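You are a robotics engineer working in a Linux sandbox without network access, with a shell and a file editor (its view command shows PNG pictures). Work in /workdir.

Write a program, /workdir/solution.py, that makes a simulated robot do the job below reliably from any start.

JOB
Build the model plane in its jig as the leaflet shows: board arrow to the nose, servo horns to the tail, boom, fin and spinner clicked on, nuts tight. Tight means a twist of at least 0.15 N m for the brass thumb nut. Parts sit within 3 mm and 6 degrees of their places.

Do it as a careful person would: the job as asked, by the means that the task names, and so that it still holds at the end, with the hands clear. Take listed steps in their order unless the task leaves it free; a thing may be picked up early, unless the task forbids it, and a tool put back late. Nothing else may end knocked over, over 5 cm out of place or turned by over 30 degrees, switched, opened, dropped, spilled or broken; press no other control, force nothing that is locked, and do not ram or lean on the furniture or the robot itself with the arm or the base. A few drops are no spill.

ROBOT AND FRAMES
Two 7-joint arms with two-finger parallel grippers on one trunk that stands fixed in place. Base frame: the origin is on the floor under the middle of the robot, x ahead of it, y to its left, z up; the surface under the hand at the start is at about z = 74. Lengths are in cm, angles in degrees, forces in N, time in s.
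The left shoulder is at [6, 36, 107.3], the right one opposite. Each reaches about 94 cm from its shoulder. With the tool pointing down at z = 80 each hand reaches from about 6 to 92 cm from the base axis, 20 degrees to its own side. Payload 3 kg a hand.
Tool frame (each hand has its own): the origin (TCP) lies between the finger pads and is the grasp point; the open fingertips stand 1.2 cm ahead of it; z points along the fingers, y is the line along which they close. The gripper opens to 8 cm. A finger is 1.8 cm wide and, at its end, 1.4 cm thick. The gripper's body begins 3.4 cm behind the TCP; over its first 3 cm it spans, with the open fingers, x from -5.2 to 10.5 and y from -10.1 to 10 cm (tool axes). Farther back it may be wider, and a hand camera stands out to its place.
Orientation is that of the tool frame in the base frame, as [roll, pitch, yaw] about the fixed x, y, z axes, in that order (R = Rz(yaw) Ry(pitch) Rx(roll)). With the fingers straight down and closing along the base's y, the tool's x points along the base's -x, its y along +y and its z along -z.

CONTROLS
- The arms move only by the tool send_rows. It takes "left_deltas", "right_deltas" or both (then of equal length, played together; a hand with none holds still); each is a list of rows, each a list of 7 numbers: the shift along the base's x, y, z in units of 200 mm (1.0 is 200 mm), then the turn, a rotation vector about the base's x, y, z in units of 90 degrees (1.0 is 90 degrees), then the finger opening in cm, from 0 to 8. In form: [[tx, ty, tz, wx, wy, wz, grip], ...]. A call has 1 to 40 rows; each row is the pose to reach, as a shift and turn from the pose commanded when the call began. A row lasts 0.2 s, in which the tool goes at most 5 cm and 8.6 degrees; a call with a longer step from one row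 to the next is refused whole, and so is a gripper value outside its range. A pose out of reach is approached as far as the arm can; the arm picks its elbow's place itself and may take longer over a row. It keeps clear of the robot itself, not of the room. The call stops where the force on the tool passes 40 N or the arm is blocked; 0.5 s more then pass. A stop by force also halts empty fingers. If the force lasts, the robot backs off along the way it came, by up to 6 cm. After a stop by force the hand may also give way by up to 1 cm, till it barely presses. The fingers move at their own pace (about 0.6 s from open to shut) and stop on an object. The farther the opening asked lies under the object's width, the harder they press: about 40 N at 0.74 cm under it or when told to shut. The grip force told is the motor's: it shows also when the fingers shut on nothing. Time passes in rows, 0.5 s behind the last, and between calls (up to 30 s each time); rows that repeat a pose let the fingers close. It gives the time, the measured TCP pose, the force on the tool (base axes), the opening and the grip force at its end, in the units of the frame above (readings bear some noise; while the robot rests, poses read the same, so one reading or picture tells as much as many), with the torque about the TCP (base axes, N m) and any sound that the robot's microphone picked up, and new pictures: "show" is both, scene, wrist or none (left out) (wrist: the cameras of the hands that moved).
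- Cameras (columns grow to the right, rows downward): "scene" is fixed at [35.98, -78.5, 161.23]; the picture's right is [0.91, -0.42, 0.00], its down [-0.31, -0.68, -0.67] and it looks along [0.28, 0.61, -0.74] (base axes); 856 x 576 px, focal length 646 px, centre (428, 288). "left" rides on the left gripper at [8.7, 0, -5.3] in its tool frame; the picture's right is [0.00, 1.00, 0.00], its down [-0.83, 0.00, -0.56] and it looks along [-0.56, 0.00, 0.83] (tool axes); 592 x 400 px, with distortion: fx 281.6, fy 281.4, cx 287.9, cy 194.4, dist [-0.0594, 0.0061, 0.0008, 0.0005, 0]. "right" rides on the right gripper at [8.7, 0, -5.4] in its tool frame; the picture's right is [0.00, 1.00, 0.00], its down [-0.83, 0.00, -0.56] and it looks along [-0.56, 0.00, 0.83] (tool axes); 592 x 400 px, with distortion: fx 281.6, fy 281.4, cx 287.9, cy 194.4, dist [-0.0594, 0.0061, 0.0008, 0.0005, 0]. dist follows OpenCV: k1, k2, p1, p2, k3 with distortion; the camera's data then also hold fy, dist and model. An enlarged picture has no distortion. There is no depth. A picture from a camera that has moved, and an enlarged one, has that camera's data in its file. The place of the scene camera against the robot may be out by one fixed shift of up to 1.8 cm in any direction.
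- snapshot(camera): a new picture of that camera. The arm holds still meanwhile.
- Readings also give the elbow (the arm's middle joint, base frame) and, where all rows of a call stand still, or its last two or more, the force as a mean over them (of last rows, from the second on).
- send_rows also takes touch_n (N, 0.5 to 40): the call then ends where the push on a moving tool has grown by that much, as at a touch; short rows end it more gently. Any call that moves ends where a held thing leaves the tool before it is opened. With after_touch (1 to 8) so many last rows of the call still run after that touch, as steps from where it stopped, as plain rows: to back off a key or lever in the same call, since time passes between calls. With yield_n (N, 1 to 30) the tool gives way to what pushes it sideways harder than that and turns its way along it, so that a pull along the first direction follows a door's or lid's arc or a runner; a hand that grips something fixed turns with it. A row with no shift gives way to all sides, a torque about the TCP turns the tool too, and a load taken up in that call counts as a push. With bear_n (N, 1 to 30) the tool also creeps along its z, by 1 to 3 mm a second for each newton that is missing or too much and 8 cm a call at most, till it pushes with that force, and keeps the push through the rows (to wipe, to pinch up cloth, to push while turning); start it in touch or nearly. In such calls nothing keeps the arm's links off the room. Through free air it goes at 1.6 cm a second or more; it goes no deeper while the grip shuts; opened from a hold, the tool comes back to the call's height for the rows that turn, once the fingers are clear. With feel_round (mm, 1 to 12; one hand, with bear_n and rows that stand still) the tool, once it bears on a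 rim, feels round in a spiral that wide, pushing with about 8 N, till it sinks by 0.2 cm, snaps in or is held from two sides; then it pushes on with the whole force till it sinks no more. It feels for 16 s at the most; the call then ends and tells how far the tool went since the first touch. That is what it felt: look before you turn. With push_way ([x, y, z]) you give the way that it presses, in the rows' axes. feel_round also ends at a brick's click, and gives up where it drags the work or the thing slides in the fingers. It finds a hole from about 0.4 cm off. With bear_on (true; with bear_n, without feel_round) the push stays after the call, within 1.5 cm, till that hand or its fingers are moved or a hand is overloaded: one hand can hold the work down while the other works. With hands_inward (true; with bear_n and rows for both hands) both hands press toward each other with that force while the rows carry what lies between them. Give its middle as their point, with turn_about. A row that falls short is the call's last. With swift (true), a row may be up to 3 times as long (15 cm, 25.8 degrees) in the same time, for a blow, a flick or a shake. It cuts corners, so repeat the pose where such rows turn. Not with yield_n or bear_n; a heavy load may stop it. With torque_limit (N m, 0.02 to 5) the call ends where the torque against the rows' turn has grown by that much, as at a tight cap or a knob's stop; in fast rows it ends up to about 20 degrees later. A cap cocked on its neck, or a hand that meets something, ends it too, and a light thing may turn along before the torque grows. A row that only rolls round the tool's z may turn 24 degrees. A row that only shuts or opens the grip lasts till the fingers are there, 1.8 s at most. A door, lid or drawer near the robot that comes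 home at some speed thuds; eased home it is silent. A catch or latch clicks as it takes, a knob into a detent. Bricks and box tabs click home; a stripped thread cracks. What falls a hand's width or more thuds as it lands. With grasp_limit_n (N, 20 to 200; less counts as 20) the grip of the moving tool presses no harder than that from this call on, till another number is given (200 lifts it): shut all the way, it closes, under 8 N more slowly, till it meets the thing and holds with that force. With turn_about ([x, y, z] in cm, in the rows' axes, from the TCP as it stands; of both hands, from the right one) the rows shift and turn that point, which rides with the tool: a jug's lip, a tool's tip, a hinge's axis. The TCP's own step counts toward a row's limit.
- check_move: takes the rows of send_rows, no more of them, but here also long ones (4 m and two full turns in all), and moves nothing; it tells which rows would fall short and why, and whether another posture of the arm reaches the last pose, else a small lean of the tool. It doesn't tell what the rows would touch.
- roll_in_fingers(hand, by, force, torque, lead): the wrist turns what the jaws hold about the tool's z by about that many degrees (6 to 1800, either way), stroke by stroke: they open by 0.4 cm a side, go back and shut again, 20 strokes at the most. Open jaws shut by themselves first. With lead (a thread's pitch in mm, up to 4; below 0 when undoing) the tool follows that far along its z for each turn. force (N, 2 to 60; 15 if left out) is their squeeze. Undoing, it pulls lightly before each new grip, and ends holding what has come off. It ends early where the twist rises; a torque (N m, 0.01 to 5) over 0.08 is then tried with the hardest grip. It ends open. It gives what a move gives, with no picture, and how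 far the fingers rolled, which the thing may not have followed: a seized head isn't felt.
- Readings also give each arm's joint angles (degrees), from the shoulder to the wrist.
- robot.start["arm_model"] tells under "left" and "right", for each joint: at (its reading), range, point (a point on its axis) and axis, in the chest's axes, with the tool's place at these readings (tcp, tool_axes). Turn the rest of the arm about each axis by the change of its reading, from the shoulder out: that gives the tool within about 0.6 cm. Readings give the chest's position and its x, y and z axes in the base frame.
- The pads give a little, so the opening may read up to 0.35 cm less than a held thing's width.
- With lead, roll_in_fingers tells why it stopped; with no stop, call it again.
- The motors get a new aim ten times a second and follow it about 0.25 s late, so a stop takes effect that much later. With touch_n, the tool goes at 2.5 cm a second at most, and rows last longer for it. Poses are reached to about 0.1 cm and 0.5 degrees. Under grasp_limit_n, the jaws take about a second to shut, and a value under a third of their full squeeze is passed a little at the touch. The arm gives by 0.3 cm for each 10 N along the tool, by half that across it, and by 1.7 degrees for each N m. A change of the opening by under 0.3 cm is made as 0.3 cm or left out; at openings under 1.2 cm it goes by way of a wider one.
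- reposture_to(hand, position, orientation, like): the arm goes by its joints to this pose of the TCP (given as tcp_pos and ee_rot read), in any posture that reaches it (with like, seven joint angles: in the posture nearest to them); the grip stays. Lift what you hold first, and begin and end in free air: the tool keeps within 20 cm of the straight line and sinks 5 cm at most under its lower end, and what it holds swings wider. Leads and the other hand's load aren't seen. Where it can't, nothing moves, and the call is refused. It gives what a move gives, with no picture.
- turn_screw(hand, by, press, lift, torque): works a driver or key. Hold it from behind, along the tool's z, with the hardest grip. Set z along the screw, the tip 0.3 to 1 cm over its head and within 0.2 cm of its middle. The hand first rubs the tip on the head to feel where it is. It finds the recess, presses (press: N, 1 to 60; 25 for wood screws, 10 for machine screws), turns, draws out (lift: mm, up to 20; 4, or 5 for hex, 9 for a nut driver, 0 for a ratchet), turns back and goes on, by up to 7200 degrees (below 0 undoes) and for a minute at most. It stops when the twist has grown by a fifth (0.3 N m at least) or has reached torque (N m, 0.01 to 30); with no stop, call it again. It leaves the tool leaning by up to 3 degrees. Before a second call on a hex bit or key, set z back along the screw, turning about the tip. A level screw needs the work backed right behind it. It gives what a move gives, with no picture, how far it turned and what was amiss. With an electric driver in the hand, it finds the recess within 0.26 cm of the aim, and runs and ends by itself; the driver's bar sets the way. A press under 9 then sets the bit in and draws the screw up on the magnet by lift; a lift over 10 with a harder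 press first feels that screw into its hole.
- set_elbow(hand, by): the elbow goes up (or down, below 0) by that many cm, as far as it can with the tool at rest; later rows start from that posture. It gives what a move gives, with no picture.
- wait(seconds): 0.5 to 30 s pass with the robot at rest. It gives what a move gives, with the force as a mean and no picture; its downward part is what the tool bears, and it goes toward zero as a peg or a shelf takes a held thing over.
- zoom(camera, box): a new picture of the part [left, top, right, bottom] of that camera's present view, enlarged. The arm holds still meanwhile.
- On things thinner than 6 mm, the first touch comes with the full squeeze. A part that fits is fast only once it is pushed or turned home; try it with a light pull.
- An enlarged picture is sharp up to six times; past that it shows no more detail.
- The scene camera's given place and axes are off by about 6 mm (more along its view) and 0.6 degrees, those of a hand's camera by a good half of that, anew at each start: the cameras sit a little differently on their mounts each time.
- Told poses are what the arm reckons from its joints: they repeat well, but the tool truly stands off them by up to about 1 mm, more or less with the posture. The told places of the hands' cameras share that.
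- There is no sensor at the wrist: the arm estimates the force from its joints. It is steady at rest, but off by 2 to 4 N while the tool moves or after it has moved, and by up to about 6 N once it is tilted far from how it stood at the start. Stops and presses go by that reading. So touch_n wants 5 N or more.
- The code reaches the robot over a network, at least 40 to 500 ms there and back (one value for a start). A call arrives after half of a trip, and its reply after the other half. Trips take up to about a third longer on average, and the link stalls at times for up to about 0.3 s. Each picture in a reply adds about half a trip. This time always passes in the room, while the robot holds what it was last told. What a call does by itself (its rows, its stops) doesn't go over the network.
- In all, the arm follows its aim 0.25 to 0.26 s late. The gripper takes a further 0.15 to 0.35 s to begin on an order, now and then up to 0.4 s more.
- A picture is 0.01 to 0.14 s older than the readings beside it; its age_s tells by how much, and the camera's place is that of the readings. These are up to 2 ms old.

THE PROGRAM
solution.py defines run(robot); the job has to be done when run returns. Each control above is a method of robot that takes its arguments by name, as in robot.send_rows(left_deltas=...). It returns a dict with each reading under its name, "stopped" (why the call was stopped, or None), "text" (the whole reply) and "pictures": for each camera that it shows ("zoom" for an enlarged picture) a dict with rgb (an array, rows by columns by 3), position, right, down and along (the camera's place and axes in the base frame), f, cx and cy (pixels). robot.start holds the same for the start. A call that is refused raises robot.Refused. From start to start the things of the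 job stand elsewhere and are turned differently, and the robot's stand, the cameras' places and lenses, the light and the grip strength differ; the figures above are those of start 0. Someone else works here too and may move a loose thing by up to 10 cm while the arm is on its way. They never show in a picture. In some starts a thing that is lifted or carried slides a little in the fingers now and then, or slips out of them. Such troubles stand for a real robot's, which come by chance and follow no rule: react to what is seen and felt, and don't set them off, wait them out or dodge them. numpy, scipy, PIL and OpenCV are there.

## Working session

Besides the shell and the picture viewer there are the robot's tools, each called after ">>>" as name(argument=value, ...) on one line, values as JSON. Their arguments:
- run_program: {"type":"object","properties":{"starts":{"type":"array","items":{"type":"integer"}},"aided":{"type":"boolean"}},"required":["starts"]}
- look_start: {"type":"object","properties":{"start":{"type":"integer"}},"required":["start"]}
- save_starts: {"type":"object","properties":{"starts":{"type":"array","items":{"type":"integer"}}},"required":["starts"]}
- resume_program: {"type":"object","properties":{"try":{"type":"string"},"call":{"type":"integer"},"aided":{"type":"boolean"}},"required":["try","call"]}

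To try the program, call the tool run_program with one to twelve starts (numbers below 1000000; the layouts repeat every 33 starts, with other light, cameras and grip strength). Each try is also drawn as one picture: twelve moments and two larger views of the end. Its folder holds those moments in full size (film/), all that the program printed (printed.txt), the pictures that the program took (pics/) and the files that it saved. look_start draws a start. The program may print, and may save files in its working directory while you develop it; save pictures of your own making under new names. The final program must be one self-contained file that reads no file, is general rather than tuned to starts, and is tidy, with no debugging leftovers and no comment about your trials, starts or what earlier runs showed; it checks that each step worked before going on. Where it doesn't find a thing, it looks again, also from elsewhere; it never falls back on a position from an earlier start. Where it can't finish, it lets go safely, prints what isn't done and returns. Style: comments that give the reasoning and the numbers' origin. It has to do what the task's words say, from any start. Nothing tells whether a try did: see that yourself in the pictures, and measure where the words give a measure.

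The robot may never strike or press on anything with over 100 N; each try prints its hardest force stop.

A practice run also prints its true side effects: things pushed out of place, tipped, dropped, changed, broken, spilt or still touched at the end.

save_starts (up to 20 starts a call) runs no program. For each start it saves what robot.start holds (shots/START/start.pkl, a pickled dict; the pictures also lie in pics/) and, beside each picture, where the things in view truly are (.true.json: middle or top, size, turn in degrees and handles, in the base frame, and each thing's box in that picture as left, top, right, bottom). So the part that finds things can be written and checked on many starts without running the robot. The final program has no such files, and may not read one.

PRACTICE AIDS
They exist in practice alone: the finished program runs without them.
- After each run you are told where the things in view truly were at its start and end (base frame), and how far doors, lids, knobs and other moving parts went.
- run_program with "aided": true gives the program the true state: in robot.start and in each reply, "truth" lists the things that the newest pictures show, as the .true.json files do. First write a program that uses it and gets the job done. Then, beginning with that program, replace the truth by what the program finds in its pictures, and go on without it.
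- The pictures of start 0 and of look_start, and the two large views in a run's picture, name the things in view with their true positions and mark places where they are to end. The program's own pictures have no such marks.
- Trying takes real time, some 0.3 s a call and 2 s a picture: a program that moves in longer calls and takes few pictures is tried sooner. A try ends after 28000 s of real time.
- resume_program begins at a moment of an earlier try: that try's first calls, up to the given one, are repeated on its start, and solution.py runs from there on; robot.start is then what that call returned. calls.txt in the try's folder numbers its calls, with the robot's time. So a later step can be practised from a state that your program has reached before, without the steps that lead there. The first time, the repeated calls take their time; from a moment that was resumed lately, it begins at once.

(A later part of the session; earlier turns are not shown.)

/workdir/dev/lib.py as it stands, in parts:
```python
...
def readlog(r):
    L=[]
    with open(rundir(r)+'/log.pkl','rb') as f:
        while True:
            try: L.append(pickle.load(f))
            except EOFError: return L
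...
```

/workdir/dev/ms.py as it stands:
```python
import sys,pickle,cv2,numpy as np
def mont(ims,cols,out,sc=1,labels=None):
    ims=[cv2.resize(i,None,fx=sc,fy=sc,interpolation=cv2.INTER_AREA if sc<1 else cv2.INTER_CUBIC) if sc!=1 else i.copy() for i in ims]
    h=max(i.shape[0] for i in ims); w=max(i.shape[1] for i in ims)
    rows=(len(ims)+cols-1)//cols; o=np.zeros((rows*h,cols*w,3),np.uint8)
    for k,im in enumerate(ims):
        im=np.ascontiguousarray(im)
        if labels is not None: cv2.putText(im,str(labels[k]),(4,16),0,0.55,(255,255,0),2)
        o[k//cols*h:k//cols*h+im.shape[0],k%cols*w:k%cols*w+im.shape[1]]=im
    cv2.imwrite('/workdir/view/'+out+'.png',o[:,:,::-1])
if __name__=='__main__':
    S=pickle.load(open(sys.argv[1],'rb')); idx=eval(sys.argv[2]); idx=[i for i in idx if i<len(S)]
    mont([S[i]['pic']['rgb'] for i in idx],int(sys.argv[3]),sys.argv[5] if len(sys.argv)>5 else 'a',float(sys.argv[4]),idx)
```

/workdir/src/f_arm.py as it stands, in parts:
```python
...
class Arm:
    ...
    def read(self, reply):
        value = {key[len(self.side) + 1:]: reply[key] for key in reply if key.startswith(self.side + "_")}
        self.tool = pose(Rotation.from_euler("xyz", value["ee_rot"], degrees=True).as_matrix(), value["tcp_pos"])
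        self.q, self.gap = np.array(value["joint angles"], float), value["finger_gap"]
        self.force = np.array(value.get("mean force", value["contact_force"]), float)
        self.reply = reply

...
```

```bash
cd /workdir && cat dev/rec.py dev/v1.py dev/k11.py; ls runs | grep 035; grep -n "TROUBLE" runs/035*/log.txt | cut -c1-200
```

```text
import pickle as _pk, time as _tm, traceback as _tb
np.set_printoptions(precision=2, suppress=True, linewidth=200)
def _pack(o):
    o = dict(o)
    if o.get("pictures"):
        o["pictures"] = {k: {**v, "rgb": cv2.imencode(".png", np.ascontiguousarray(v["rgb"]))[1].tobytes()} for k, v in o["pictures"].items()}
    return o
class Recorder:
    """dev only: keeps every call and reply"""
    def __init__(self, robot):
        self._r, self.start, self.Refused = robot, robot.start, robot.Refused
        self._f = open("log.pkl", "wb"); self.n = 0
        self.note("start", _pack(robot.start))
    def note(self, *a):
        _pk.dump(a, self._f); self._f.flush()
    def __getattr__(self, name):
        def call(**kw):
            try: o = getattr(self._r, name)(**kw)
            except self.Refused as e:
                self.note("refused", name, kw, str(e)); print("REFUSED", name, str(e)[:200]); raise
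            self.n += 1; self.t = o.get("t") or self.__dict__.get("t")
            self.note("call", name, kw, _pack(o))
            return o
        return call
def guarded(f):
    def run(robot):
        robot = Recorder(robot); t0 = _tm.time()
        try: f(robot)
        except Exception:
            _tb.print_exc(limit=-3)
        print(robot.n, "calls, sim %.0f s, real %.0f s" % (getattr(robot, "t", 0) or 0, _tm.time() - t0))
    return run

import warnings; warnings.filterwarnings('ignore',message='Gimbal')
def show(T): return np.r_[T[:3,3],Rotation.from_matrix(T[:3,:3]).as_euler('xyz',degrees=True)]
def describe(m):
    t=lambda T:'%+.0f'%(np.degrees(np.arccos(np.clip(-T[2,2],-1,1)))*(1 if T[2,0]>=0 else -1))
    if isinstance(m,Push): return f"{m.arm.side[0]} c{m.cost:.1f} {m.side.astype(int)} {m.numbers.round(1)}"
    return f"{m.arm.side[0]} c{m.cost:.1f} w{m.grip.width:.1f}+{m.opening-m.grip.width:.1f}/{m.release-m.grip.width:.1f} {t(m.source@m.hold)}>{t(m.goal@m.hold)} h{m.hold[:3,3]}"+(' short' if m.put.short else '')+(f" by {(m.goal-m.source)[:2,3]}" if isinstance(m,Drag) else '')
def state_of(b):
    return dict(plane=b.plane, leaflet=b.leaflet, cams=[(a.camera.error, a.camera.cast) for a in b.arms], parts=[p.T for p in b.parts],
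                mounted=[p.mounted for p in b.parts], arms=[(a.aim, a.opening, 0) for a in b.arms], pushes=[p.pushes for p in b.parts], seen=[p.last_seen for p in b.parts], n=b.robot.n)
def harness(b):
    f = open("log.txt", "w"); states = []
    def log(*w): f.write("%d " % b.robot.n + " ".join(map(str, w)) + "\n"); f.flush()
    def checkpoint():
        states.append(state_of(b)); _pk.dump(states, open("states.pkl", "wb"))
        if len(states) == 1: _pk.dump(states[0], open("state.pkl", "wb"))
    b.log, b.checkpoint = log, checkpoint
def restore(b, S):
    b.plane, b.leaflet = S["plane"], S["leaflet"]
    for a, (e, c), (aim, op, ck) in zip(b.arms, S["cams"], S["arms"]): a.camera.error, a.camera.cast, a.aim, a.opening = e, c, aim, op
    for p, T, m in zip(b.parts, S["parts"], S["mounted"]): p.T, p.mounted = T, m
    for p, k, s in zip(b.parts, S.get("pushes", []), S.get("seen", [])): p.pushes, p.last_seen = k, s
def said(arm): return " / ".join(arm.reply["text"].split("chest axes")[1].split("\n")[1:])[:420]
def resumed(robot, blob):
    import base64, zlib
    start, S = _pk.loads(zlib.decompress(base64.b64decode(blob)))
    robot._f.seek(0); robot._f.truncate(); robot.note("start", start)
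    for _ in range(S["n"]): robot.note("call", "old", {}, {})
    robot.n = S["n"]
    robot.start = {**start, "pictures": {k: {**v, "rgb": cv2.imdecode(np.frombuffer(v["rgb"], np.uint8), 1)} for k, v in start["pictures"].items()}}
    b = Job(robot); harness(b); restore(b, S); o = robot.wait(seconds=0.5)
    for a in b.arms: a.read(o)
    b.checkpoint(); return b
"pictures of a run at given call numbers"
exec(open('/workdir/dev/lib.py').read())
L=Log(sys.argv[1]); ims=[]
for n in map(int,sys.argv[2:]):
    b=L.state(n); p=L.at(n)
    if p is None: print(n,L.calls[n-1][1]); continue
    ims.append(overlay(p,[t for t in b.things() if t[0] not in (NEXT_BENCH,)]))
mont(ims,3,'a',1)
"scores of the finds in the logs, by kind"
import glob,re,collections,numpy as np
D=collections.defaultdict(list)
for d in sorted(glob.glob('/workdir/runs/03[45]*')):
    L=open(d+'/log.txt').read().split('\n'); last={}
    for l in L:
        m=re.match(r'(\d+) (.*?) +merit (\S+) (.*?) \[(.*)\]',l)
        if m:
            f=[tuple(map(float,x.split('/'))) for x in m[4].split()]; me=float(m[3]); s,u=max(f,key=lambda x:x[1]+.6*x[0])
            if u>.4: D[m[2]].append((round(u+.6*s+.4*min(me,1),2),me,s,u,d[-3:].strip('t'),int(m[1]),*np.array(m[5].split()[:2],float).round().tolist()))
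for k,v in D.items():
    print(k,len(v)); [print('    ',x) for x in sorted(v)[:3] if x[0]<1.05]
035_start110
035_start75
035_start76
035_start78
035_start79
035_start80
035_start81
035_start82
035_start83
035_start84
035_start85
035_start86
runs/035_start75/log.txt:94:183   TROUBLE it isn't where it was
runs/035_start75/log.txt:189:450   TROUBLE it isn't where it was
runs/035_start76/log.txt:47:65   TROUBLE it doesn't show in the fingers as it should
runs/035_start76/log.txt:84:152   TROUBLE stopped in row 7 (right hand): the held thing left the tool; the commanded pose is now the measured one
runs/035_start76/log.txt:89:169   TROUBLE it isn't where it was
runs/035_start76/log.txt:200:473   TROUBLE it isn't where it was
runs/035_start78/log.txt:79:140   TROUBLE it isn't where it was
runs/035_start78/log.txt:280:647   TROUBLE stopped in row 7 (right hand): the held thing left the tool; the commanded pose is now the measured one
runs/035_start79/log.txt:160:363   TROUBLE it has moved a little
runs/035_start79/log.txt:191:440   TROUBLE it isn't where it was
runs/035_start79/log.txt:252:594   TROUBLE stopped (left hand): the held thing left the tool; the commanded pose is now the measured one
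runs/035_start80/log.txt:137:291   TROUBLE it isn't where it was
runs/035_start80/log.txt:142:305   TROUBLE it isn't where it was
runs/035_start81/log.txt:163:369   TROUBLE it isn't where it was
runs/035_start81/log.txt:255:596   TROUBLE it isn't where it was
runs/035_start82/log.txt:53:82   TROUBLE stopped in row 4 (left hand): the held thing left the tool; the commanded pose is now the measured one
runs/035_start82/log.txt:78:141   TROUBLE stopped (right hand): the held thing left the tool; the commanded pose is now the measured one
runs/035_start82/log.txt:110:237   TROUBLE the hand touched something 3.0 cm early
runs/035_start82/log.txt:115:254   TROUBLE the hand touched something 3.0 cm early
runs/035_start82/log.txt:232:556   TROUBLE stopped in row 4 (left hand): the held thing left the tool; the commanded pose is now the measured one
runs/035_start83/log.txt:55:83   TROUBLE stopped (left hand): the held thing left the tool; the commanded pose is now the measured one
runs/035_start83/log.txt:70:110   TROUBLE it has moved a little
runs/035_start83/log.txt:108:202   TROUBLE stopped (left hand): the held thing left the tool; the commanded pose is now the measured one
runs/035_start83/log.txt:212:484   TROUBLE it isn't where it was
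runs/035_start84/log.txt:83:155   TROUBLE it isn't where it was
runs/035_start84/log.txt:253:588   TROUBLE stopped (left hand): the held thing left the tool; the commanded pose is now the measured one
runs/035_start85/log.txt:164:360   TROUBLE it isn't where it was
runs/035_start85/log.txt:239:529   TROUBLE it isn't where it was
runs/035_start85/log.txt:264:605   TROUBLE it isn't where it was
runs/035_start85/log.txt:270:648   TROUBLE it isn't where it was
runs/035_start85/log.txt:277:690   TROUBLE it isn't where it was
runs/035_start85/log.txt:288:792   TROUBLE it isn't where it was
runs/035_start85/log.txt:299:894   TROUBLE it isn't where it was
runs/035_start85/log.txt:306:936   TROUBLE it isn't where it was
runs/035_start85/log.txt:313:978   TROUBLE it isn't where it was
runs/035_start85/log.txt:323:1079   TROUBLE it isn't where it was
runs/035_start85/log.txt:335:1181   TROUBLE it isn't where it was
runs/035_start85/log.txt:342:1223   TROUBLE it isn't where it was
runs/035_start85/log.txt:355:1324   TROUBLE it isn't where it was
runs/035_start85/log.txt:367:1425   TROUBLE it isn't where it was
runs/035_start86/log.txt:132:261   TROUBLE it isn't where it was
```

```bash
cd /workdir && cat src/c_vision.py | sed -n 95,260p; cat src/d_find.py
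```

```text
    def paints(self, hidden):
        """For each paint, how well each pixel agrees with it (0 to 255).  Most of what isn't hidden is table."""
        rgb = cv2.GaussianBlur(self.rgb.astype(np.float32), (0, 0), 0.6) + 1
        few, bare = rgb[::6, ::6], ~hidden[::6, ::6] | hidden.all()
        if self.camera.cast is None:
            self.camera.cast = np.median(few[bare] / few[bare].mean(1, keepdims=True), axis=0)
        few = few / self.camera.cast
        bare &= np.ptp(few, axis=2) < 0.2 * few.max(2)
        # The table's brightness varies with shadows: take the median over a third of a radian round each pixel.
        level = np.where(bare, few.max(2), np.median(few.max(2)[bare]) if bare.any() else 128)
        level = cv2.medianBlur(np.clip(level, 1, 255).astype(np.uint8), int(self.f / 36) * 2 + 1)
        level = cv2.resize(level.astype(np.float32), (self.width, self.height))
        hue, saturation, value = cv2.split(cv2.cvtColor(rgb / self.camera.cast / level[..., None], cv2.COLOR_RGB2HSV))
        # A white part in the plane's shade is only brighter than that shade: what is left when spots under 3.3 cm go.
        size = int(3.3 * self.f / max(self.eye[2] - TABLE, 10))
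        shade = cv2.morphologyEx(np.where(hidden | (saturation > 0.3), 9, value), cv2.MORPH_OPEN, np.ones((size, size), np.uint8))
        values = {"white": value / np.clip(shade + 0.08, 0.5, 1)}
        return {name: (255 * ramp(tolerance, np.abs((hue - h + 180) % 360 - 180), 5 if tolerance < 180 else 1e-3)
                       * ramp(saturation, s0, 0.08) * ramp(s1, saturation, 0.08)
                       * ramp(values.get(name, value), v0, 0.15 * v0 + 1e-3) * ramp(v1, value, 0.15)).astype(np.uint8)
                for name, (h, tolerance, s0, s1, v0, v1) in PAINTS.items()}


class Trace:
    """The edges of a shape that should show in a picture, and the steps in colour found beside them.

    `reach` is how many pixels to either side are searched; `others` are (shape, pose) pairs that may hide it.
    """

    def __init__(self, picture, shape, T, reach, others=(), most=500, region=None):
        self.picture = picture
        M = inv(picture.T) @ T
        eye = inv(M)[:3, 3]
        rays = unit(eye - shape.at)
        c1, c2 = np.sum(shape.n1 * rays, 1), np.sum(shape.n2 * rays, 1)
        i = np.flatnonzero(np.where(shape.smooth, c1 * c2 < 0, np.maximum(c1, c2) > 0.1))
        if region is not None:
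            i = i[region(shape.at[i])]
        local = apply(M, shape.at[i])
        uv = picture.pixels(local)
        seen = (local[:, 2] > 1) & picture.inside(uv, 4)
        i, local, uv = i[seen], local[seen], uv[seen]
        tangent = picture.pixels(local + shape.along[i] @ M[:3, :3].T * shape.length[i, None]) - uv
        run = np.cumsum(np.linalg.norm(tangent, axis=1))
        spacing = max(2.5, run[-1] / (1.5 * most)) if len(run) else 1
        pick = np.flatnonzero(np.diff(np.floor(run / spacing), prepend=0) > 0)
        pick = pick[~shape.hides(eye, shape.at[i[pick]])]
        for other, place in [*others, *picture.hand]:
            N = inv(place) @ T
            pick = pick[~other.hides(apply(N, eye), apply(N, shape.at[i[pick]]), other.slack)]
        self.index = i[pick]
        self.at, self.uv, self.tangent = shape.at[self.index], uv[pick], unit(tangent[pick])
        self.outline = (c1 * c2)[self.index] < 0
        self.normal = self.tangent[:, ::-1] * (1, -1)
        self._search(int(np.ceil(reach)) + 1)

    def _search(self, reach, keep=4):
        n = len(self.at)
        self.offset, self.strength = np.zeros((n, keep)), np.zeros((n, keep))
        if not n:
            return
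        s = np.arange(-reach - 1, reach + 2)
        line = self.uv[:, None] + s[None, :, None] * self.normal[:, None]
        profile = sum(cv2.remap(self.picture.smooth, (line + k * self.tangent[:, None]).astype(np.float32), None,
                                cv2.INTER_LINEAR, borderMode=cv2.BORDER_REPLICATE) for k in (-1.5, 0, 1.5)) / 3
        step = np.linalg.norm(profile[:, 2:] - profile[:, :-2], axis=2) / (2 * np.sqrt(3))
        before, here, after = step[:, :-2], step[:, 1:-1], step[:, 2:]
        # A peak counts by how far it stands over its flanks, which leaves out soft shadows.
        padded = np.pad(step, ((0, 0), (3, 3)), mode="edge")
        flank = (padded[:, 1:-7] + padded[:, 7:-1]) / 2
        peak = np.where((here >= before) & (here > after), np.maximum(here - 0.7 * flank, 0), 0)
        best = np.argsort(-peak, axis=1)[:, :keep]
        fine = 0.5 * (before - after) / np.minimum(before - 2 * here + after, -1e-6)
        rows = np.arange(n)[:, None]
        self.offset[:, :best.shape[1]] = best - (reach - 1) + np.clip(fine[rows, best], -0.5, 0.5)
        # Grain gives steps of under 1 grey level a pixel; from about 4 on, a step is surely an edge.
        self.strength[:, :best.shape[1]] = peak[rows, best] ** 2 / (peak[rows, best] ** 2 + 2.0 ** 2)

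    def misfit(self, M, sigma):
        """For the shape at pose M in the camera's frame: each point's distance to its edge in pixels,
        how much to trust that, and the distance's derivative by the point's place in the camera's frame."""
        local = apply(M, self.at)
        moved = np.sum((self.picture.pixels(local) - self.uv) * self.normal, 1)
        gaps = self.offset - moved[:, None]
        chance = self.strength * np.exp(-0.5 * (gaps / sigma) ** 2)
        total = chance.sum(1)
        gap = (chance * gaps).sum(1) / (total + 1e-12)
        scale = self.picture.f / local[:, 2:]
        slope = np.c_[self.normal * scale, -np.sum(self.normal * local[:, :2], 1, keepdims=True) * scale / local[:, 2:]]
        return gap, total / (total + 0.25), slope

    def support(self, M, sigma=1.0):
        """For each point, how surely an edge lies within about sigma pixels of it (0 to 1)."""
        moved = np.sum((self.picture.pixels(apply(M, self.at)) - self.uv) * self.normal, 1)
        return (self.strength * np.exp(-0.5 * ((self.offset - moved[:, None]) / sigma) ** 2)).max(1)


class Fit:
    """A shape's pose, moved so that its edges fall on those in the pictures.

    `spread` says how far off the pose T may be: three shifts and three angles, in `axes`, about `pivot`.
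    `slack` is how far beside each edge to search (cm).  Afterwards `T` is the pose, `moved` the nudge that led
    to it, `covariance` that nudge's, and `support` the share of the `count` edge points that were found.
    """

    def __init__(self, shape, T, pictures, spread, slack, axes=np.eye(4), pivot=None, others=(), region=None):
        middle = apply(T, shape.middle) if pivot is None else pivot
        spread = np.r_[spread[:3], np.radians(spread[3:])]
        self.T, self.frame, self.moved, self.covariance = T, pose(axes, middle), np.zeros(6), np.diag(spread ** 2)
        self.support, self.count = 0.0, 0
        reach = slack
        while True:
            traces = [Trace(p, shape, self.T, min(reach * p.scale(middle) + 2, 70), others, region=region) for p in pictures]
            traces = [t for t in traces if len(t.at) >= 8]
            if not traces:
                return
            # The shapes are right to about 0.15 mm, and no edge is found to better than a pixel.
            floor = [max(1.0, 0.015 * t.picture.scale(middle)) for t in traces]
            sigmas = [max(low, reach * t.picture.scale(middle) / 3) for low, t in zip(floor, traces)]
            if reach == slack:
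                self.moved = self._guess(traces, sigmas, spread, slack)
                sigmas = [max(low, sigma / 2) for low, sigma in zip(floor, sigmas)]
            for _ in range(5):
                self.T = self.frame @ nudge(self.moved) @ inv(self.frame) @ T
                H, b = np.diag(spread ** -2), -self.moved / spread ** 2
                for t, sigma in zip(traces, sigmas):
                    gap, trust, J = self._slopes(t, sigma)
                    # Errors along an edge go together: a picture is worth some 40 separate measurements.
                    weight = trust * min(1, 40 / len(gap)) / (sigma / 2) ** 2
                    # An outline that is 0.06 mm too wide all round shows just like one that is nearer.
                    swell = np.sum(unit(t.uv - t.uv.mean(0)) * t.normal, 1) * 0.006 * t.picture.scale(middle)
                    pull = (J - np.outer(swell, (swell * weight) @ J) / (swell ** 2 @ weight + 1)).T * weight
                    H, b = H + pull @ J, b + pull @ gap
                self.moved += np.linalg.solve(H, b)
            self.T = self.frame @ nudge(self.moved) @ inv(self.frame) @ T
            if reach < slack and sigmas == floor:
                break
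            reach /= 2.5
        found = np.concatenate([t.support(inv(t.picture.T) @ self.T, 1.3 * sigma) for t, sigma in zip(traces, sigmas)])
        self.support, self.count, self.covariance = found.mean(), len(found), np.linalg.inv(H)

    def _slopes(self, trace, sigma):
        to_camera = inv(trace.picture.T)
        gap, trust, slope = trace.misfit(to_camera @ self.T, sigma)
        slope = slope @ (to_camera @ self.frame)[:3, :3]
        return gap, trust, np.c_[slope, np.cross(apply(inv(self.frame) @ self.T, trace.at) - self.moved[:3], slope)]

    def _guess(self, traces, sigmas, spread, slack):
        """The best of many trial nudges, lest an edge be drawn to its neighbour."""
        lever = np.linalg.norm(apply(inv(self.frame) @ self.T, traces[0].at), axis=1).mean()
        size = np.minimum(spread, slack / 2 / np.array([1, 1, 1, lever, lever, lever]))
        draws = size * np.random.default_rng(0).normal(size=(600, 6)) * np.linspace(0, 1.2, 600)[:, None] ** 0.5
        score = -0.5 * np.sum((draws / spread) ** 2, 1)
        for t, sigma in zip(traces, sigmas):
            few = slice(None, None, len(t.at) // 150 + 1)
            moved = draws @ self._slopes(t, sigma)[2][few].T
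            near = t.strength[few] * np.exp(-2 * ((t.offset[few] - moved[..., None]) / sigma) ** 2)
            score += near.max(2).mean(1) * min(len(t.at), 100)
        return draws[score.argmax()]


# ----------------------------------------------------------------------------------------------
# Finding things by their colours.
# ----------------------------------------------------------------------------------------------

class View:
    """A picture's colours, with the pixels struck out that known things cover."""

    def __init__(self, picture, known):
        self.picture = picture
        self.hidden = picture.covered([*known, *picture.hand], 2)
        self.paints = np.array(list(picture.paints(self.hidden).values()))

    def strike(self, shape, T):
        self.hidden |= self.picture.covered([(shape, T)], 2)

    def sample(self, paint, points):
        """How well the pixels at these points agree with the paints of these numbers, and whether they are in view."""
        T = self.picture.T.astype(points.dtype)
        uv = self.picture.pixels((points - T[:3, 3]) @ T[:3, :3])
        inside = self.picture.inside(uv)
        u, v = np.where(inside, np.moveaxis(uv, -1, 0) + 0.5, 0).astype(int)
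        seen = inside & ~self.hidden[v, u]
        return seen * self.paints[paint, v, u] / np.float32(255), seen

    def blobs(self, paint, z, area):
        """The patches of that paint, taken to lie at height z: how unlike the area (cm2) each is, and its middle."""
        mask = (self.paints[list(PAINTS).index(paint)] > 127) & ~self.hidden
        _, _, stats, centres = cv2.connectedComponentsWithStats(mask.astype(np.uint8))
        points = self.picture.on_level(centres[1:], z)
        depth = np.maximum(apply(inv(self.picture.T), points)[:, 2], 1)
        unlike = np.abs(np.log(stats[1:, cv2.CC_STAT_AREA] * (depth / self.picture.f) ** 2 / area))
        return [blob for blob in zip(unlike, points) if blob[0] < 2.3]


class Pattern:
    """Coloured spots on a shape in one way of lying, to be laid over views.  It is anchored at the middle of its
    `key` paint, or of the patch on one `side` where that paint shows as two."""

    def __init__(self, shape, rest, key, spots=350, side=0):
        area = sum(solid.hull.area for solid in shape.solids)
        points, normals, paints = shape.surface(np.sqrt(area / spots))
        sky = apply(inv(rest), [*ring(0, 0, 40, 28, 6), (0, 0, 50)])
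        open_sky = np.mean([~shape.hides(eye, points + 0.02 * normals) for eye in sky], 0)
        points, normals = apply(rest, points), normals @ rest[:3, :3].T
        keep = np.array([paint in PAINTS for paint in paints]) & (open_sky > 0.2)
        self.points, self.normals = points[keep], normals[keep]
        self.paint = np.array([list(PAINTS).index(paint) for paint in paints[keep]])
        # Open faces show their paint best, and a small patch of another paint tells more than its size.
        self.weight = open_sky[keep] ** 2
        self.weight /= np.sqrt(np.bincount(self.paint, self.weight))[self.paint]
        self.weight /= self.weight.sum()
        keyed = (paints[keep] == key) * (np.clip(self.normals[:, 2], 0, 1) + 0.1) * open_sky[keep] \
            * (side * self.points[:, 1] >= 0)
        self.shape, self.rest, self.key, self.shows = shape, rest, key, keyed.any()
        if self.shows:
            self.anchor, self.area = keyed @ self.points / keyed.sum(), keyed.sum() * area / spots

    def placed(self, x, y, z, yaw):
        return shift(x, y, z) @ turn(Z, np.degrees(yaw)) @ shift(*-self.anchor[:2]) @ self.rest

    def agreement(self, views, trials, z):
        """For rows of (x, y, yaw): the weight of the spots that show their paint, and of those that show at all."""
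        R = spin(Z, trials[:, 2]).astype(np.float32)
        points = (self.points - (*self.anchor[:2], -z)).astype(np.float32) @ R.swapaxes(1, 2)
        points[..., :2] += trials[:, None, :2]
        normals = self.normals.astype(np.float32) @ R.swapaxes(1, 2)
        right, seen = np.zeros((2, len(trials)))
        for view in views:
            facing = (normals @ unit(view.picture.eye - points.mean(1)).astype(np.float32)[..., None])[..., 0]
            weight = self.weight * np.maximum(facing, 0)
            agree, shows = view.sample(self.paint, points)
            right += np.sum(weight * agree, 1)
            seen += np.sum(weight * shows, 1)
        return right, seen

    def search(self, views, seed, z, yaws):
        """The best places near the seed, each turned another way: (merit, share of the spots that agree, pose)."""
        at = np.r_[seed[:2], z + self.anchor[2]]
        views = [v for v in views if v.picture.inside(v.picture.project(at), -40)]
        trials = np.c_[np.tile(seed[:2], (len(yaws), 1)), yaws]
        right, seen = self.agreement(views, trials, z)
        merit = right - 0.5 * seen
        peaks = np.flatnonzero((merit >= np.roll(merit, 1)) & (merit >= np.roll(merit, -1)) & (right > 0.3 * seen))
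        steps = np.array(list(itertools.product((0, -1, 1), repeat=3)), float)
        radius = np.linalg.norm(self.points - self.anchor, axis=1).max()
        found = []
        for best in trials[peaks[np.argsort(-merit[peaks])[:3]]]:
            for step in min(0.25 * radius, 1.2) * np.array([1, 1, 0.7, 0.5, 0.3, 0.2, 0.1]):
                near = best + steps * (step, step, step / radius)
                right, seen = self.agreement(views, near, z)
                i = np.argmax(right - 0.5 * seen)
                best = near[i]
            found.append((right[i] - 0.5 * seen[i], right[i] / (seen[i] + 0.03), self.placed(*best[:2], z, best[2])))
        return found


def candidates(patterns, views, z, allowed):
    """Places on the level z where one of the patterns fits the views, best first."""
    found = []
    for pattern in patterns:
        seeds = []
        blobs = [blob for view in views for blob in view.blobs(pattern.key, z + pattern.anchor[2], pattern.area)]
        for _, point in sorted(blobs, key=lambda blob: blob[0]):
            if allowed(point) and all(np.linalg.norm(point - seed) > 0.5 + 0.2 * pattern.shape.radius for seed in seeds):
                seeds.append(point)
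        for seed in seeds[:12]:
            found += pattern.search(views, seed, z, np.radians(np.arange(0, 360, 10)))
    return sorted(found, key=lambda f: -f[0])
```

```bash
cd /workdir && sed -n 40,120p runs/035_start82/log.txt | cut -c1-260; sed -n 222,245p runs/035_start82/log.txt | cut -c1-260; cat runs/035_start82/printed.txt | head -20
```

```text
50 servo mount l c1.8 w1.3+1.2/0.2 +20>+20 h[0.46 0.   2.57]
54   sight 0.64/442 [ 0.   -0.02 -0.07] [ 0.02 -0.07 -0.59]
57   sight 0.58/504 [-0.06 -0.07 -0.13] [ 0.02 -0.02 -0.02]
58   shut gap 1.27 of 1.30 34.9
64   hold 0.52 0.56/914 [-0.01 -0.12  0.22] [-0.36  1.46 -0.07] [ 0.04 -0.12  0.23] [-0.42  0.03 -0.02]
64   base 0.79/701 [0.   0.07 0.04] [ 0.06 -0.03 -0.04] [0.03 0.06 0.13]
66   in left 0.08 of 1.00 [ 0.5 -1.1  0.1]  False
70   base 0.84/857 [0.06 0.07 0.01] [-0.01 -0.1  -0.01] [0.03 0.06 0.15]
70   seat 0.59/893 [ 0.02  0.   -0.07] [-0.09  0.4  -0.22]
70 receiver mount l c1.2 w4.0+1.2/0.7 +0>+0 h[0. 0. 2.]
77   sight 0.75/197 [-0.09 -0.    0.02] [ 0.01 -0.01 -0.08]
80   sight 0.69/199 [-0.04  0.05 -0.04] [ 0.08 -0.02  0.05]
81   shut gap 3.90 of 4.00 34.6
82   TROUBLE stopped in row 4 (left hand): the held thing left the tool; the commanded pose is now the measured one
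90 receiver           merit 0.46 0.91/0.45 0.90/0.43 0.90/0.45 [ 76.6   51.14  73.97  -0.    -0.04 124.91]
90 receiver           merit 0.24 0.76/0.38 0.80/0.40 0.74/0.32 0.74/0.37 0.73/0.35 0.72/0.39 [  76.32   49.92   76.07   90.05   -0.01 -143.04]
90 receiver mount l c1.2 w4.0+1.2/0.7 -0>+0 h[-0.  0.  2.]
94   sight 0.82/197 [0.01 0.01 0.01] [ 0.01 -0.01 -0.27]
97   sight 0.67/199 [-0.06 -0.01 -0.04] [ 0.09 -0.01 -0.05]
98   shut gap 3.90 of 4.00 35.5
103   hold 0.87 0.87/338 [ 0.24 -0.16 -0.01] [-0.4   0.28 -0.2 ] [ 0.26 -0.16 -0.03] [-0.47  0.21 -0.32]
103   base 0.82/501 [0.07 0.05 0.05] [ 0.13  0.09 -0.11] [0.02 0.08 0.07]
105   in left 0.04 of 0.60 [-0.7  0.3 -1.2]  False
109   base 0.82/768 [0.06 0.03 0.02] [ 0.18 -0.09 -0.02] [0.02 0.09 0.1 ]
109   seat 0.84/268 [-0.01 -0.01 -0.03] [ 0.54  0.49 -0.33]
109 battery mount l c0.8 w3.0+1.2/0.7 +0>+0 h[0.  0.  2.2]
114   sight 0.88/437 [-0.04  0.    0.02] [ 0.13 -0.03  0.1 ]
117   sight 0.82/439 [ 0.02 -0.03  0.04] [0.01 0.   0.13]
118   shut gap 2.94 of 3.00 35.2
125   hold 0.83 0.82/701 [ 0.03 -0.16  0.01] [-0.25  0.09  0.1 ] [ 0.03 -0.16  0.01] [-0.28  0.08  0.1 ]
125   base 0.87/485 [0.06 0.03 0.06] [ 0.11 -0.04 -0.03] [0.02 0.07 0.06]
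127   in left 0.02 of 0.80 [-0.2  1.3 -1.6]  False
131   base 0.69/742 [0.08 0.03 0.03] [ 0.13 -0.11 -0.01] [0.02 0.06 0.08]
131   seat 0.92/801 [-0.02  0.01  0.05] [-0.08  0.37  0.05]
131 spacer mount r c1.4 w1.2+1.2/0.2 -0>+0 h[-0.3   0.    1.55]
135   sight 0.82/349 [0.02 0.04 0.05] [-0.03  0.05 -0.19]
138   sight 0.90/325 [-0.04 -0.02  0.05] [-0.02  0.04 -3.03]
139   shut gap 1.04 of 1.20 34.9
141   TROUBLE stopped (right hand): the held thing left the tool; the commanded pose is now the measured one
146 spacer             merit 0.44 0.96/0.62 0.96/0.65 0.91/0.49 0.89/0.55 [ 56.01 -13.16  74.48  -0.    90.   -31.71]
146   pushes [(np.float64(2.0), np.float64(0.22)), (np.float64(2.0), np.float64(0.22)), (np.float64(1.9), np.float64(0.18)), (np.float64(1.8), np.float64(0.2)), (np.float64(1.7), np.float64(0.2))]
146 spacer push l c5.6 [-1  0  0] [-179.4   51.7   15.    -4.     0.7    0.2    7.1]
151   sight 0.83/301 [ 0.1   0.04 -0.  ] [-0.01 -0.01  1.07]
154   pushed [-2.9  -0.94 -0.24]
163 spacer             merit 0.40 0.95/0.67 0.95/0.66 0.88/0.51 0.93/0.53 [  56.8   -18.05   74.59 -180.     89.98   78.75]
163   pushes [(np.float64(7.4), np.float64(0.41)), (np.float64(6.7), np.float64(0.39)), (np.float64(6.5), np.float64(0.3)), (np.float64(6.4), np.float64(0.34)), (np.float64(6.3), np.float64(0.35))]
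163 spacer push l c1.9 [0 1 0] [-131.2   24.8   -0.4    4.     0.5    0.4    9.8]
167   sight 0.77/313 [0.04 0.1  0.01] [ 0.01 -0.    2.87]
170   pushed [ 0.04 -0.1   0.02]
178 spacer             merit 0.45 0.95/0.71 0.95/0.70 0.90/0.54 0.92/0.54 [ 62.73 -24.98  74.55 180.    89.98  20.77]
178 spacer drag r c3.6 w1.6+0.6/0.6 +10>+10 h[-0.88  0.08  0.78] by [ 4.24 -4.24]
182   sight 0.83/316 [ 0.02 -0.01  0.  ] [ 0.   -0.    5.31]
185   sight 0.81/326 [ 0.    0.03 -0.03] [ 0.01 -0.01  0.07]
186   shut gap 1.04 of 1.64 18.0
188   drawn [-0.02 -0.03  0.01]
197 spacer             merit 0.46 0.96/0.68 0.96/0.67 0.89/0.59 0.92/0.53 [  66.78  -28.67   74.57 -180.     89.97   57.86]
197 spacer move r c1.1 w1.2+1.2/0.7 -10>-10 h[-0.94  0.    0.48]
201   sight 0.83/324 [ 0.07  0.12 -0.01] [ 0.01 -0.01 -2.17]
204   sight 0.99/45 [ 0.   -0.02 -0.  ] [ 0.   -0.    0.55]
205   shut gap 1.01 of 1.20 34.9
210   hold 0.70 0.70/190 [-0.02 -0.08  0.02] [ 0.21  0.19 -0.02] [-0.04 -0.08  0.04] [ 0.46  0.12 -0.06]
212   down 0.03366526382981728
214 spacer move l c0.1 w1.2+1.2/0.7 +0>-0 h[-0.8   0.    0.65]
218   sight 0.85/327 [-0.01  0.    0.01] [ 0.01 -0.01 -0.09]
221   sight 0.80/336 [-0.02 -0.   -0.02] [ 0.   -0.01 -0.01]
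222   shut gap 1.04 of 1.20 35.3
225   hold 0.77 0.84/186 [ 0.18 -0.1   0.05] [ 0.21 -0.24 -0.05] [ 0.27 -0.1  -0.03] [ 0.39  0.09 -0.05]
227   down 0.04943758289473831
229 spacer move r c3.9 w1.2+0.6/0.7 +50>-26 h[-1.    0.    1.39]
235   sight 0.86/305 [ 0.02 -0.1  -0.01] [0.01 0.01 0.07]
237   TROUBLE the hand touched something 3.0 cm early
244 spacer             merit 0.45 0.96/0.71 0.96/0.71 0.91/0.54 0.91/0.56 [  42.11  -14.82   74.56 -180.     90.    121.52]
248 spinner            merit 0.43 0.93/0.69 0.86/0.47 0.92/0.55 0.93/0.68 0.93/0.69 0.93/0.40 0.93/0.48 0.93/0.43 0.93/0.47 0.93/0.49 0.93/0.49 0.93/0.49 0.93/0.46 0.93/0.37 0.93/0.64 [  53.2   -19.87   75.22 -180.     83.   -170.  ]
248 spacer move r c3.9 w1.2+0.6/0.7 +50>-26 h[-1.    0.    1.39]
252   sight 0.85/304 [ 0.05 -0.03 -0.01] [ 0.01  0.01 -1.27]
254   TROUBLE the hand touched something 3.0 cm early
261 spacer             merit 0.44 0.95/0.71 0.95/0.70 0.90/0.57 0.91/0.55 [ 42.11 -14.79  74.49 180.    90.   120.4 ]
265 spinner            merit 0.43 0.93/0.69 0.86/0.47 0.85/0.48 0.92/0.55 0.93/0.69 0.93/0.69 0.93/0.42 0.93/0.40 0.93/0.43 0.93/0.47 0.93/0.46 0.93/0.50 0.93/0.48 0.93/0.45 0.93/0.36 0.93/0.64 [  53.24  -19.86   75.26  180.     82.13 -169.98]
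265 spacer move l c0.1 w1.2+1.2/0.7 +0>-0 h[-0.8   0.    0.65]
269   sight 0.84/328 [0.06 0.05 0.  ] [ 0.    0.   -0.32]
272   sight 0.79/339 [-0.01  0.   -0.01] [-0.   -0.    0.05]
535   sight 0.70/1262 [-0.04  0.01  0.1 ] [ 0.26  0.21 -0.3 ]
539   sight 0.61/1175 [-0.01  0.02  0.1 ] [0.24 0.02 0.24]
540   shut gap 1.56 of 1.60 20.8
541   press 8 [61.9  25.44 84.36] [2.72 0.45 6.3 ] stops so far: 1, the hardest at 40 N
545   base 0.64/307 [-0.01  0.11 -0.  ] [ 0.07  0.78 -0.18] [0.04 0.16 0.21]
545   seat 0.61/1192 [-0.01  0.03  0.38] [0.88 1.77 0.08]
545 tailplane mount l c1.3 w1.6+1.2/0.7 -10>-8 h[0.18 0.   1.76]
550   sight 0.59/1204 [-0.01  0.13 -0.01] [ 0.02  0.18 -0.61]
554   sight 0.69/1158 [-0.05  0.06  0.07] [-0.14 -0.31  1.15]
555   shut gap 1.56 of 1.60 20.7
556   TROUBLE stopped in row 4 (left hand): the held thing left the tool; the commanded pose is now the measured one
561 tailplane          merit 0.11 0.58/0.30 0.58/0.30 0.56/0.29 0.48/0.27 0.48/0.27 0.46/0.29 [ 63.93  27.79  75.19 179.97   0.   -89.28]
561 tailplane          merit 0.02 0.54/0.30 [  61.45   21.56   75.16 -179.99   -0.      0.11]
receiver: stopped in row 4 (left hand): the held thing left the tool; the commanded pose is now the measured one
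spacer: stopped (right hand): the held thing left the tool; the commanded pose is now the measured one
spacer: the hand touched something 3.0 cm early
spacer: the hand touched something 3.0 cm early
tailplane: stopped in row 4 (left hand): the held thing left the tool; the commanded pose is now the measured one
The job can't be finished: the tailplane wasn't found.
Not mounted: tailplane, fin, red-tipped wing, green-tipped wing, bridge, thumb nut, thumb nut, motor, propeller, spinner.
654 calls, sim 1091 s, real 1465 s
```

```bash
cd /workdir && sed -n 205,226p runs/035_start82/log.txt | cut -c1-300; cat > dev/c1.py <<'E'
"calls of a run between two numbers"
exec(open('/workdir/dev/lib.py').read())
L=[e for e in readlog(sys.argv[1]) if e[0]=='call']
for n in range(int(sys.argv[2]),int(sys.argv[3])+1):
    _,name,kw,o=L[n-1]
    s=kw.get('camera') or kw.get('hand') or ('left' if 'left_deltas' in kw else 'right')
    if 'left_tcp_pos' not in o: print(n,name,s); continue
    d=kw.get(s+'_deltas'); extra={k:(np.round(v,2).tolist()) for k,v in kw.items() if k not in (s+'_deltas','hand','like','position','orientation')}
    print(n,name,s[0],'t%.1f'%o['t'],(f"{len(d)}r {np.array(d[-1][:3])*20} g{d[-1][6]:.1f}" if d else ''),extra,'->',np.array(o[s+'_tcp_pos']),np.array(o[s+'_ee_rot']),'F',np.array(o[s+'_contact_force']),'gap',o[s+'_finger_gap'],(o['stopped'] or '')[:70],o.get('heard') or '')
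E
python dev/c1.py 035_start82 229 238; python dev/c1.py 035_start82 522 558
```

```text
499   sight 0.79/1270 [ 0.06 -0.06 -0.1 ] [-0.06 -0.01 -0.15]
503   sight 0.77/1059 [-0.03 -0.   -0.04] [-0.   -0.13 -0.01]
504   shut gap 1.56 of 1.60 17.2
510   hold 0.79 0.79/906 [-0.08 -0.17  0.02] [0.12 0.07 0.16] [-0.08 -0.17  0.02] [0.12 0.05 0.16]
510   base 0.90/320 [ 0.08 -0.13  0.2 ] [ 0.86  0.8  -0.39] [0.06 0.28 0.55]
512   in left 0.31 of 2.40 [-1.8  0.4  1. ] stopped in row 14 (left hand): the force on the tool changed False
513   on left 0.26 [ 0.08  0.02 -0.25] [-3.82  1.61 10.37] False stops so far: 1, the hardest at 40 N
517   base 0.66/344 [ 0.09 -0.18  0.04] [ 0.18  0.8  -0.37] [0.06 0.1  0.18]
517   seat 0.82/1243 [-0.08  0.06  0.41] [ 0.56  1.42 -0.13]
517 tailplane mount l c0.4 w1.6+0.7/0.7 +2>+2 h[0.   0.   1.65]
521   sight 0.70/1268 [ 0.12 -0.04  0.08] [ 0.26  0.21 -0.66]
525   sight 0.61/1180 [-0.01  0.05  0.09] [0.22 0.05 0.18]
526   shut gap 1.56 of 1.60 17.3
527   press 8 [62.01 25.4  84.34] [-0.9   1.86  7.57] stops so far: 1, the hardest at 40 N
531   base 0.61/316 [-0.03  0.1  -0.05] [-0.24  0.85 -0.26] [0.04 0.19 0.23]
531   seat 0.62/1191 [-0.01  0.    0.41] [0.97 2.16 0.26]
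531 tailplane mount l c0.4 w1.6+0.7/0.7 +2>+2 h[0.   0.   1.65]
535   sight 0.70/1262 [-0.04  0.01  0.1 ] [ 0.26  0.21 -0.3 ]
539   sight 0.61/1175 [-0.01  0.02  0.1 ] [0.24 0.02 0.24]
540   shut gap 1.56 of 1.60 20.8
541   press 8 [61.9  25.44 84.36] [2.72 0.45 6.3 ] stops so far: 1, the hardest at 40 N
545   base 0.64/307 [-0.01  0.11 -0.  ] [ 0.07  0.78 -0.18] [0.04 0.16 0.21]
229 send_rows l t455.7 6r [-0.04 -0.01  3.24] g1.9 {} -> [ 42.68 -15.44  78.64] [-180.     0.1  120.1] F [ 0.5  1.9 -0.8] gap 1.95  
230 reposture_to l t460.1  {} -> [ 42.66 -15.4   86.02] [-180.     0.1  120.1] F [-0.7  0.9  0.2] gap 1.95  
231 reposture_to l t463.3  {} -> [ 32.99  34.94 112.03] [ 179.8    0.  -179.9] F [-0.8  0.1 -0.5] gap 1.95  
232 reposture_to r t466.1  {} -> [ 45.36 -20.2   84.29] [-179.9  -50.   120.4] F [-1.3 -0.8  2.2] gap 1.9  
233 send_rows r t467.3 3r [ 0.   0.  -4.5] g1.9 {} -> [ 45.37 -20.3   79.76] [179.9 -50.1 120.1] F [-1.  -0.8  0.6] gap 1.9  
234 send_rows r t468.0 1r [0. 0. 0.] g1.8 {} -> [ 45.37 -20.29  79.78] [179.9 -50.  120.1] F [-1.  -0.7  0.5] gap 1.9  
235 zoom right
236 send_rows r t469.3 3r [-1.32  2.22 -2.25] g1.8 {} -> [ 44.08 -18.02  77.6 ] [179.8 -49.8 120.1] F [-0.9 -1.5  4. ] gap 1.9  
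237 send_rows r t470.4 8r [-1.16  1.99 -1.93] g1.8 {'touch_n': 8} -> [ 44.04 -17.95  77.55] [179.8 -49.6 120.2] F [-1.3 -0.8  4.8] gap 1.9 stopped in row 3 (right hand): the force on the tool changed by as muc 
238 send_rows r t472.4 5r [ 1.33 -2.24  2.27] g1.8 {'touch_n': 12} -> [ 45.28 -20.19  79.77] [180. -50. 120.] F [-1.6 -0.9  1.6] gap 1.9  
522 send_rows l t909.1 3r [ 0.18 -0.15 -3.13] g2.3 {} -> [61.89 25.52 87.37] [-179.5   -1.6  -90.5] F [-0.3  0.2 -0.1] gap 2.26  
523 send_rows l t911.6 8r [ 0.03 -0.07 -3.  ] g2.3 {'touch_n': 8} -> [61.99 25.38 84.36] [-179.5   -1.6  -90.5] F [ 0.4 -0.4  0.6] gap 2.26 stopped in row 8 (left hand): the force on the tool changed by as much 
524 zoom left
525 snapshot left
526 send_rows l t913.9 2r [0. 0. 0.] g0.0 {'grasp_limit_n': 20} -> [61.98 25.41 84.38] [-179.4   -1.2  -90.4] F [0.4 0.3 0.2] gap 1.56  
527 send_rows l t915.1 3r [0. 0. 0.] g0.0 {'bear_n': 8, 'push_way': [0.02, -0.03, -1.0]} -> [62.01 25.4  84.34] [-179.3   -1.2  -90.4] F [0.  1.9 7.9] gap 1.56  
528 send_rows l t917.0 1r [0. 0. 0.] g2.3 {} -> [62.01 25.4  84.37] [-179.4   -1.2  -90.5] F [0.1 0.1 0.9] gap 2.26  
529 send_rows l t918.8 6r [-0.04  0.08  3.64] g2.3 {} -> [61.88 25.44 87.7 ] [-179.4   -1.2  -90.5] F [-0.2 -0.9  0. ] gap 2.26  
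530 zoom left
531 snapshot left
532 send_rows l t920.2 1r [0.  0.  0.6] g2.3 {} -> [61.89 25.45 88.25] [-179.4   -1.2  -90.4] F [-0.4 -0.7  0.2] gap 2.26  
533 reposture_to l t921.0  {} -> [61.75 25.58 90.41] [-179.    -1.4  -90. ] F [0.2 0.4 0.1] gap 2.26  
534 zoom left
535 snapshot left
536 send_rows l t922.7 3r [ 0.02 -0.09 -3.12] g2.3 {} -> [61.77 25.53 87.33] [-179.    -1.4  -89.9] F [-1.5 -0.2  0.4] gap 2.26  
537 send_rows l t924.8 8r [ 0.04 -0.07 -3.  ] g2.3 {'touch_n': 8} -> [61.75 25.44 84.37] [-179.3   -1.3  -90.3] F [-0.5 -1.   0.6] gap 2.26  
538 zoom left
539 snapshot left
540 send_rows l t927.7 2r [0. 0. 0.] g0.0 {'grasp_limit_n': 20} -> [61.89 25.45 84.39] [-179.2   -1.5  -90.1] F [ 4.  -1.2  1.8] gap 1.56  
541 send_rows l t928.8 3r [0. 0. 0.] g0.0 {'bear_n': 8, 'push_way': [0.02, -0.03, -1.0]} -> [61.9  25.44 84.36] [-179.1   -1.4  -90.1] F [2.4 0.4 7.3] gap 1.56  
542 send_rows l t930.7 1r [0. 0. 0.] g2.3 {} -> [61.9  25.44 84.39] [-179.2   -1.3  -90.1] F [-0.4 -0.2  0.2] gap 2.26  
543 send_rows l t932.5 6r [-0.05  0.08  3.64] g2.3 {} -> [61.73 25.47 87.53] [-179.2   -1.3  -90.1] F [ 0.  -0.3  0. ] gap 2.26  
544 zoom left
545 snapshot left
546 send_rows l t937.1 1r [0.  0.  0.6] g2.3 {} -> [61.72 25.48 88.25] [-179.1   -1.3  -90.1] F [-0.5  0.1 -0.2] gap 2.26  
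547 reposture_to l t938.8  {} -> [61.46 24.1  90.81] [-178.4   10.1  -89.4] F [ 0.2 -0.1 -1. ] gap 2.26  
548 send_rows l t939.7 1r [0. 0. 0.] g2.8 {} -> [61.47 24.09 90.81] [-178.4   10.1  -89.4] F [ 0.2 -0.3 -1.1] gap 2.76  
549 zoom left
550 snapshot left
551 send_rows l t941.1 3r [ 0.15  0.75 -3.47] g2.8 {} -> [61.68 24.85 87.3 ] [-178.4   10.2  -89.9] F [-0.5 -0.1  1.2] gap 2.76  
552 send_rows l t943.3 8r [ 0.13  0.53 -2.95] g2.8 {'touch_n': 8} -> [61.76 25.28 84.5 ] [-178.4   10.1  -89.9] F [-2.  -1.7  2.8] gap 2.76  
553 zoom left
554 snapshot left
555 send_rows l t945.5 2r [0. 0. 0.] g0.0 {'grasp_limit_n': 20} -> [61.89 25.32 84.51] [-178.2    9.9  -90.1] F [ 1.3 -1.4  3.2] gap 1.56  
556 send_rows l t947.1 4r [0.11 0.   4.58] g0.0 {} -> [61.88 25.39 88.91] [-178.1    9.8  -90.2] F [-0.8 -0.3 -0.2] gap 0.0 stopped in row 4 (left hand): the held thing left the tool; the comman 
557 send_rows l t948.5 1r [0. 0. 0.] g8.0 {} -> [61.9  25.38 88.92] [-178.1    9.8  -90.2] F [-0.7 -0.3 -0.5] gap 7.96  
558 reposture_to l t951.6  {} -> [58.85 25.96 94.5 ] [-179.8  -14.3  169.2] F [ 0.3 -0.5 -1.2] gap 7.96  
```

```bash
cd /workdir && python - <<'E'
exec(open('/workdir/dev/lib.py').read())
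L=[e for e in readlog('035_start82') if e[0]=='call']
for n,e in enumerate(L,1):
    if 'stops so far' in e[3].get('text',''): print(n); break
E
python dev/c1.py 035_start82 505 517; python dev/v1.py 035_start82 508 509 510 516 517 531
```

```text
154
505 send_rows l t887.6 2r [0.01 0.03 2.07] g0.0 {} -> [37.14 42.47 77.82] [ 179.9  -10.  -153.8] F [-1.1 -0.5 -0.6] gap 1.56  
506 reposture_to l t888.9  {} -> [37.18 42.5  85.98] [-179.9  -10.  -153.7] F [-2.  -0.3 -0.5] gap 1.56  
507 reposture_to l t891.5  {} -> [61.78 25.33 88.77] [179.   -8.3  90.2] F [-1.4 -0.8 -0.8] gap 1.56  
508 send_rows l t892.3 1r [ 0.   0.  -1.3] g0.0 {} -> [61.81 25.34 87.45] [179.   -8.3  90.4] F [-0.7 -0.8  0.1] gap 1.56  
509 zoom left
510 snapshot left
511 send_rows l t893.6 2r [ 0.28 -0.15 -0.4 ] g0.0 {} -> [62.03 25.16 87.07] [179.8  -8.9  89.8] F [ 0.3 -1.3 -0.6] gap 1.56  
512 send_rows l t897.2 14r [ 0.04 -0.08 -2.8 ] g0.0 {'touch_n': 6.0} -> [62.08 25.13 84.58] [179.7  -9.1  89.8] F [-1.8  0.4  1. ] gap 1.56 stopped in row 14 (left hand): the force on the tool changed by as muc 
513 send_rows l t898.3 3r [0. 0. 0.] g0.0 {'bear_n': 12, 'push_way': [0.02, -0.03, -1.0]} -> [62.11 25.13 84.53] [179.7  -9.2  89.9] F [-4.   1.9 11.9] gap 1.56  
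514 send_rows l t900.0 1r [0. 0. 0.] g2.3 {} -> [62.11 25.13 84.55] [179.7  -9.1  89.9] F [0.  0.2 1.9] gap 2.26  
515 send_rows l t901.8 6r [-0.03 -0.5   3.77] g2.3 {} -> [62.05 24.6  87.91] [179.7  -9.1  89.9] F [-0.8  0.9  0. ] gap 2.26  
516 zoom left
517 snapshot left
508 send_rows
```

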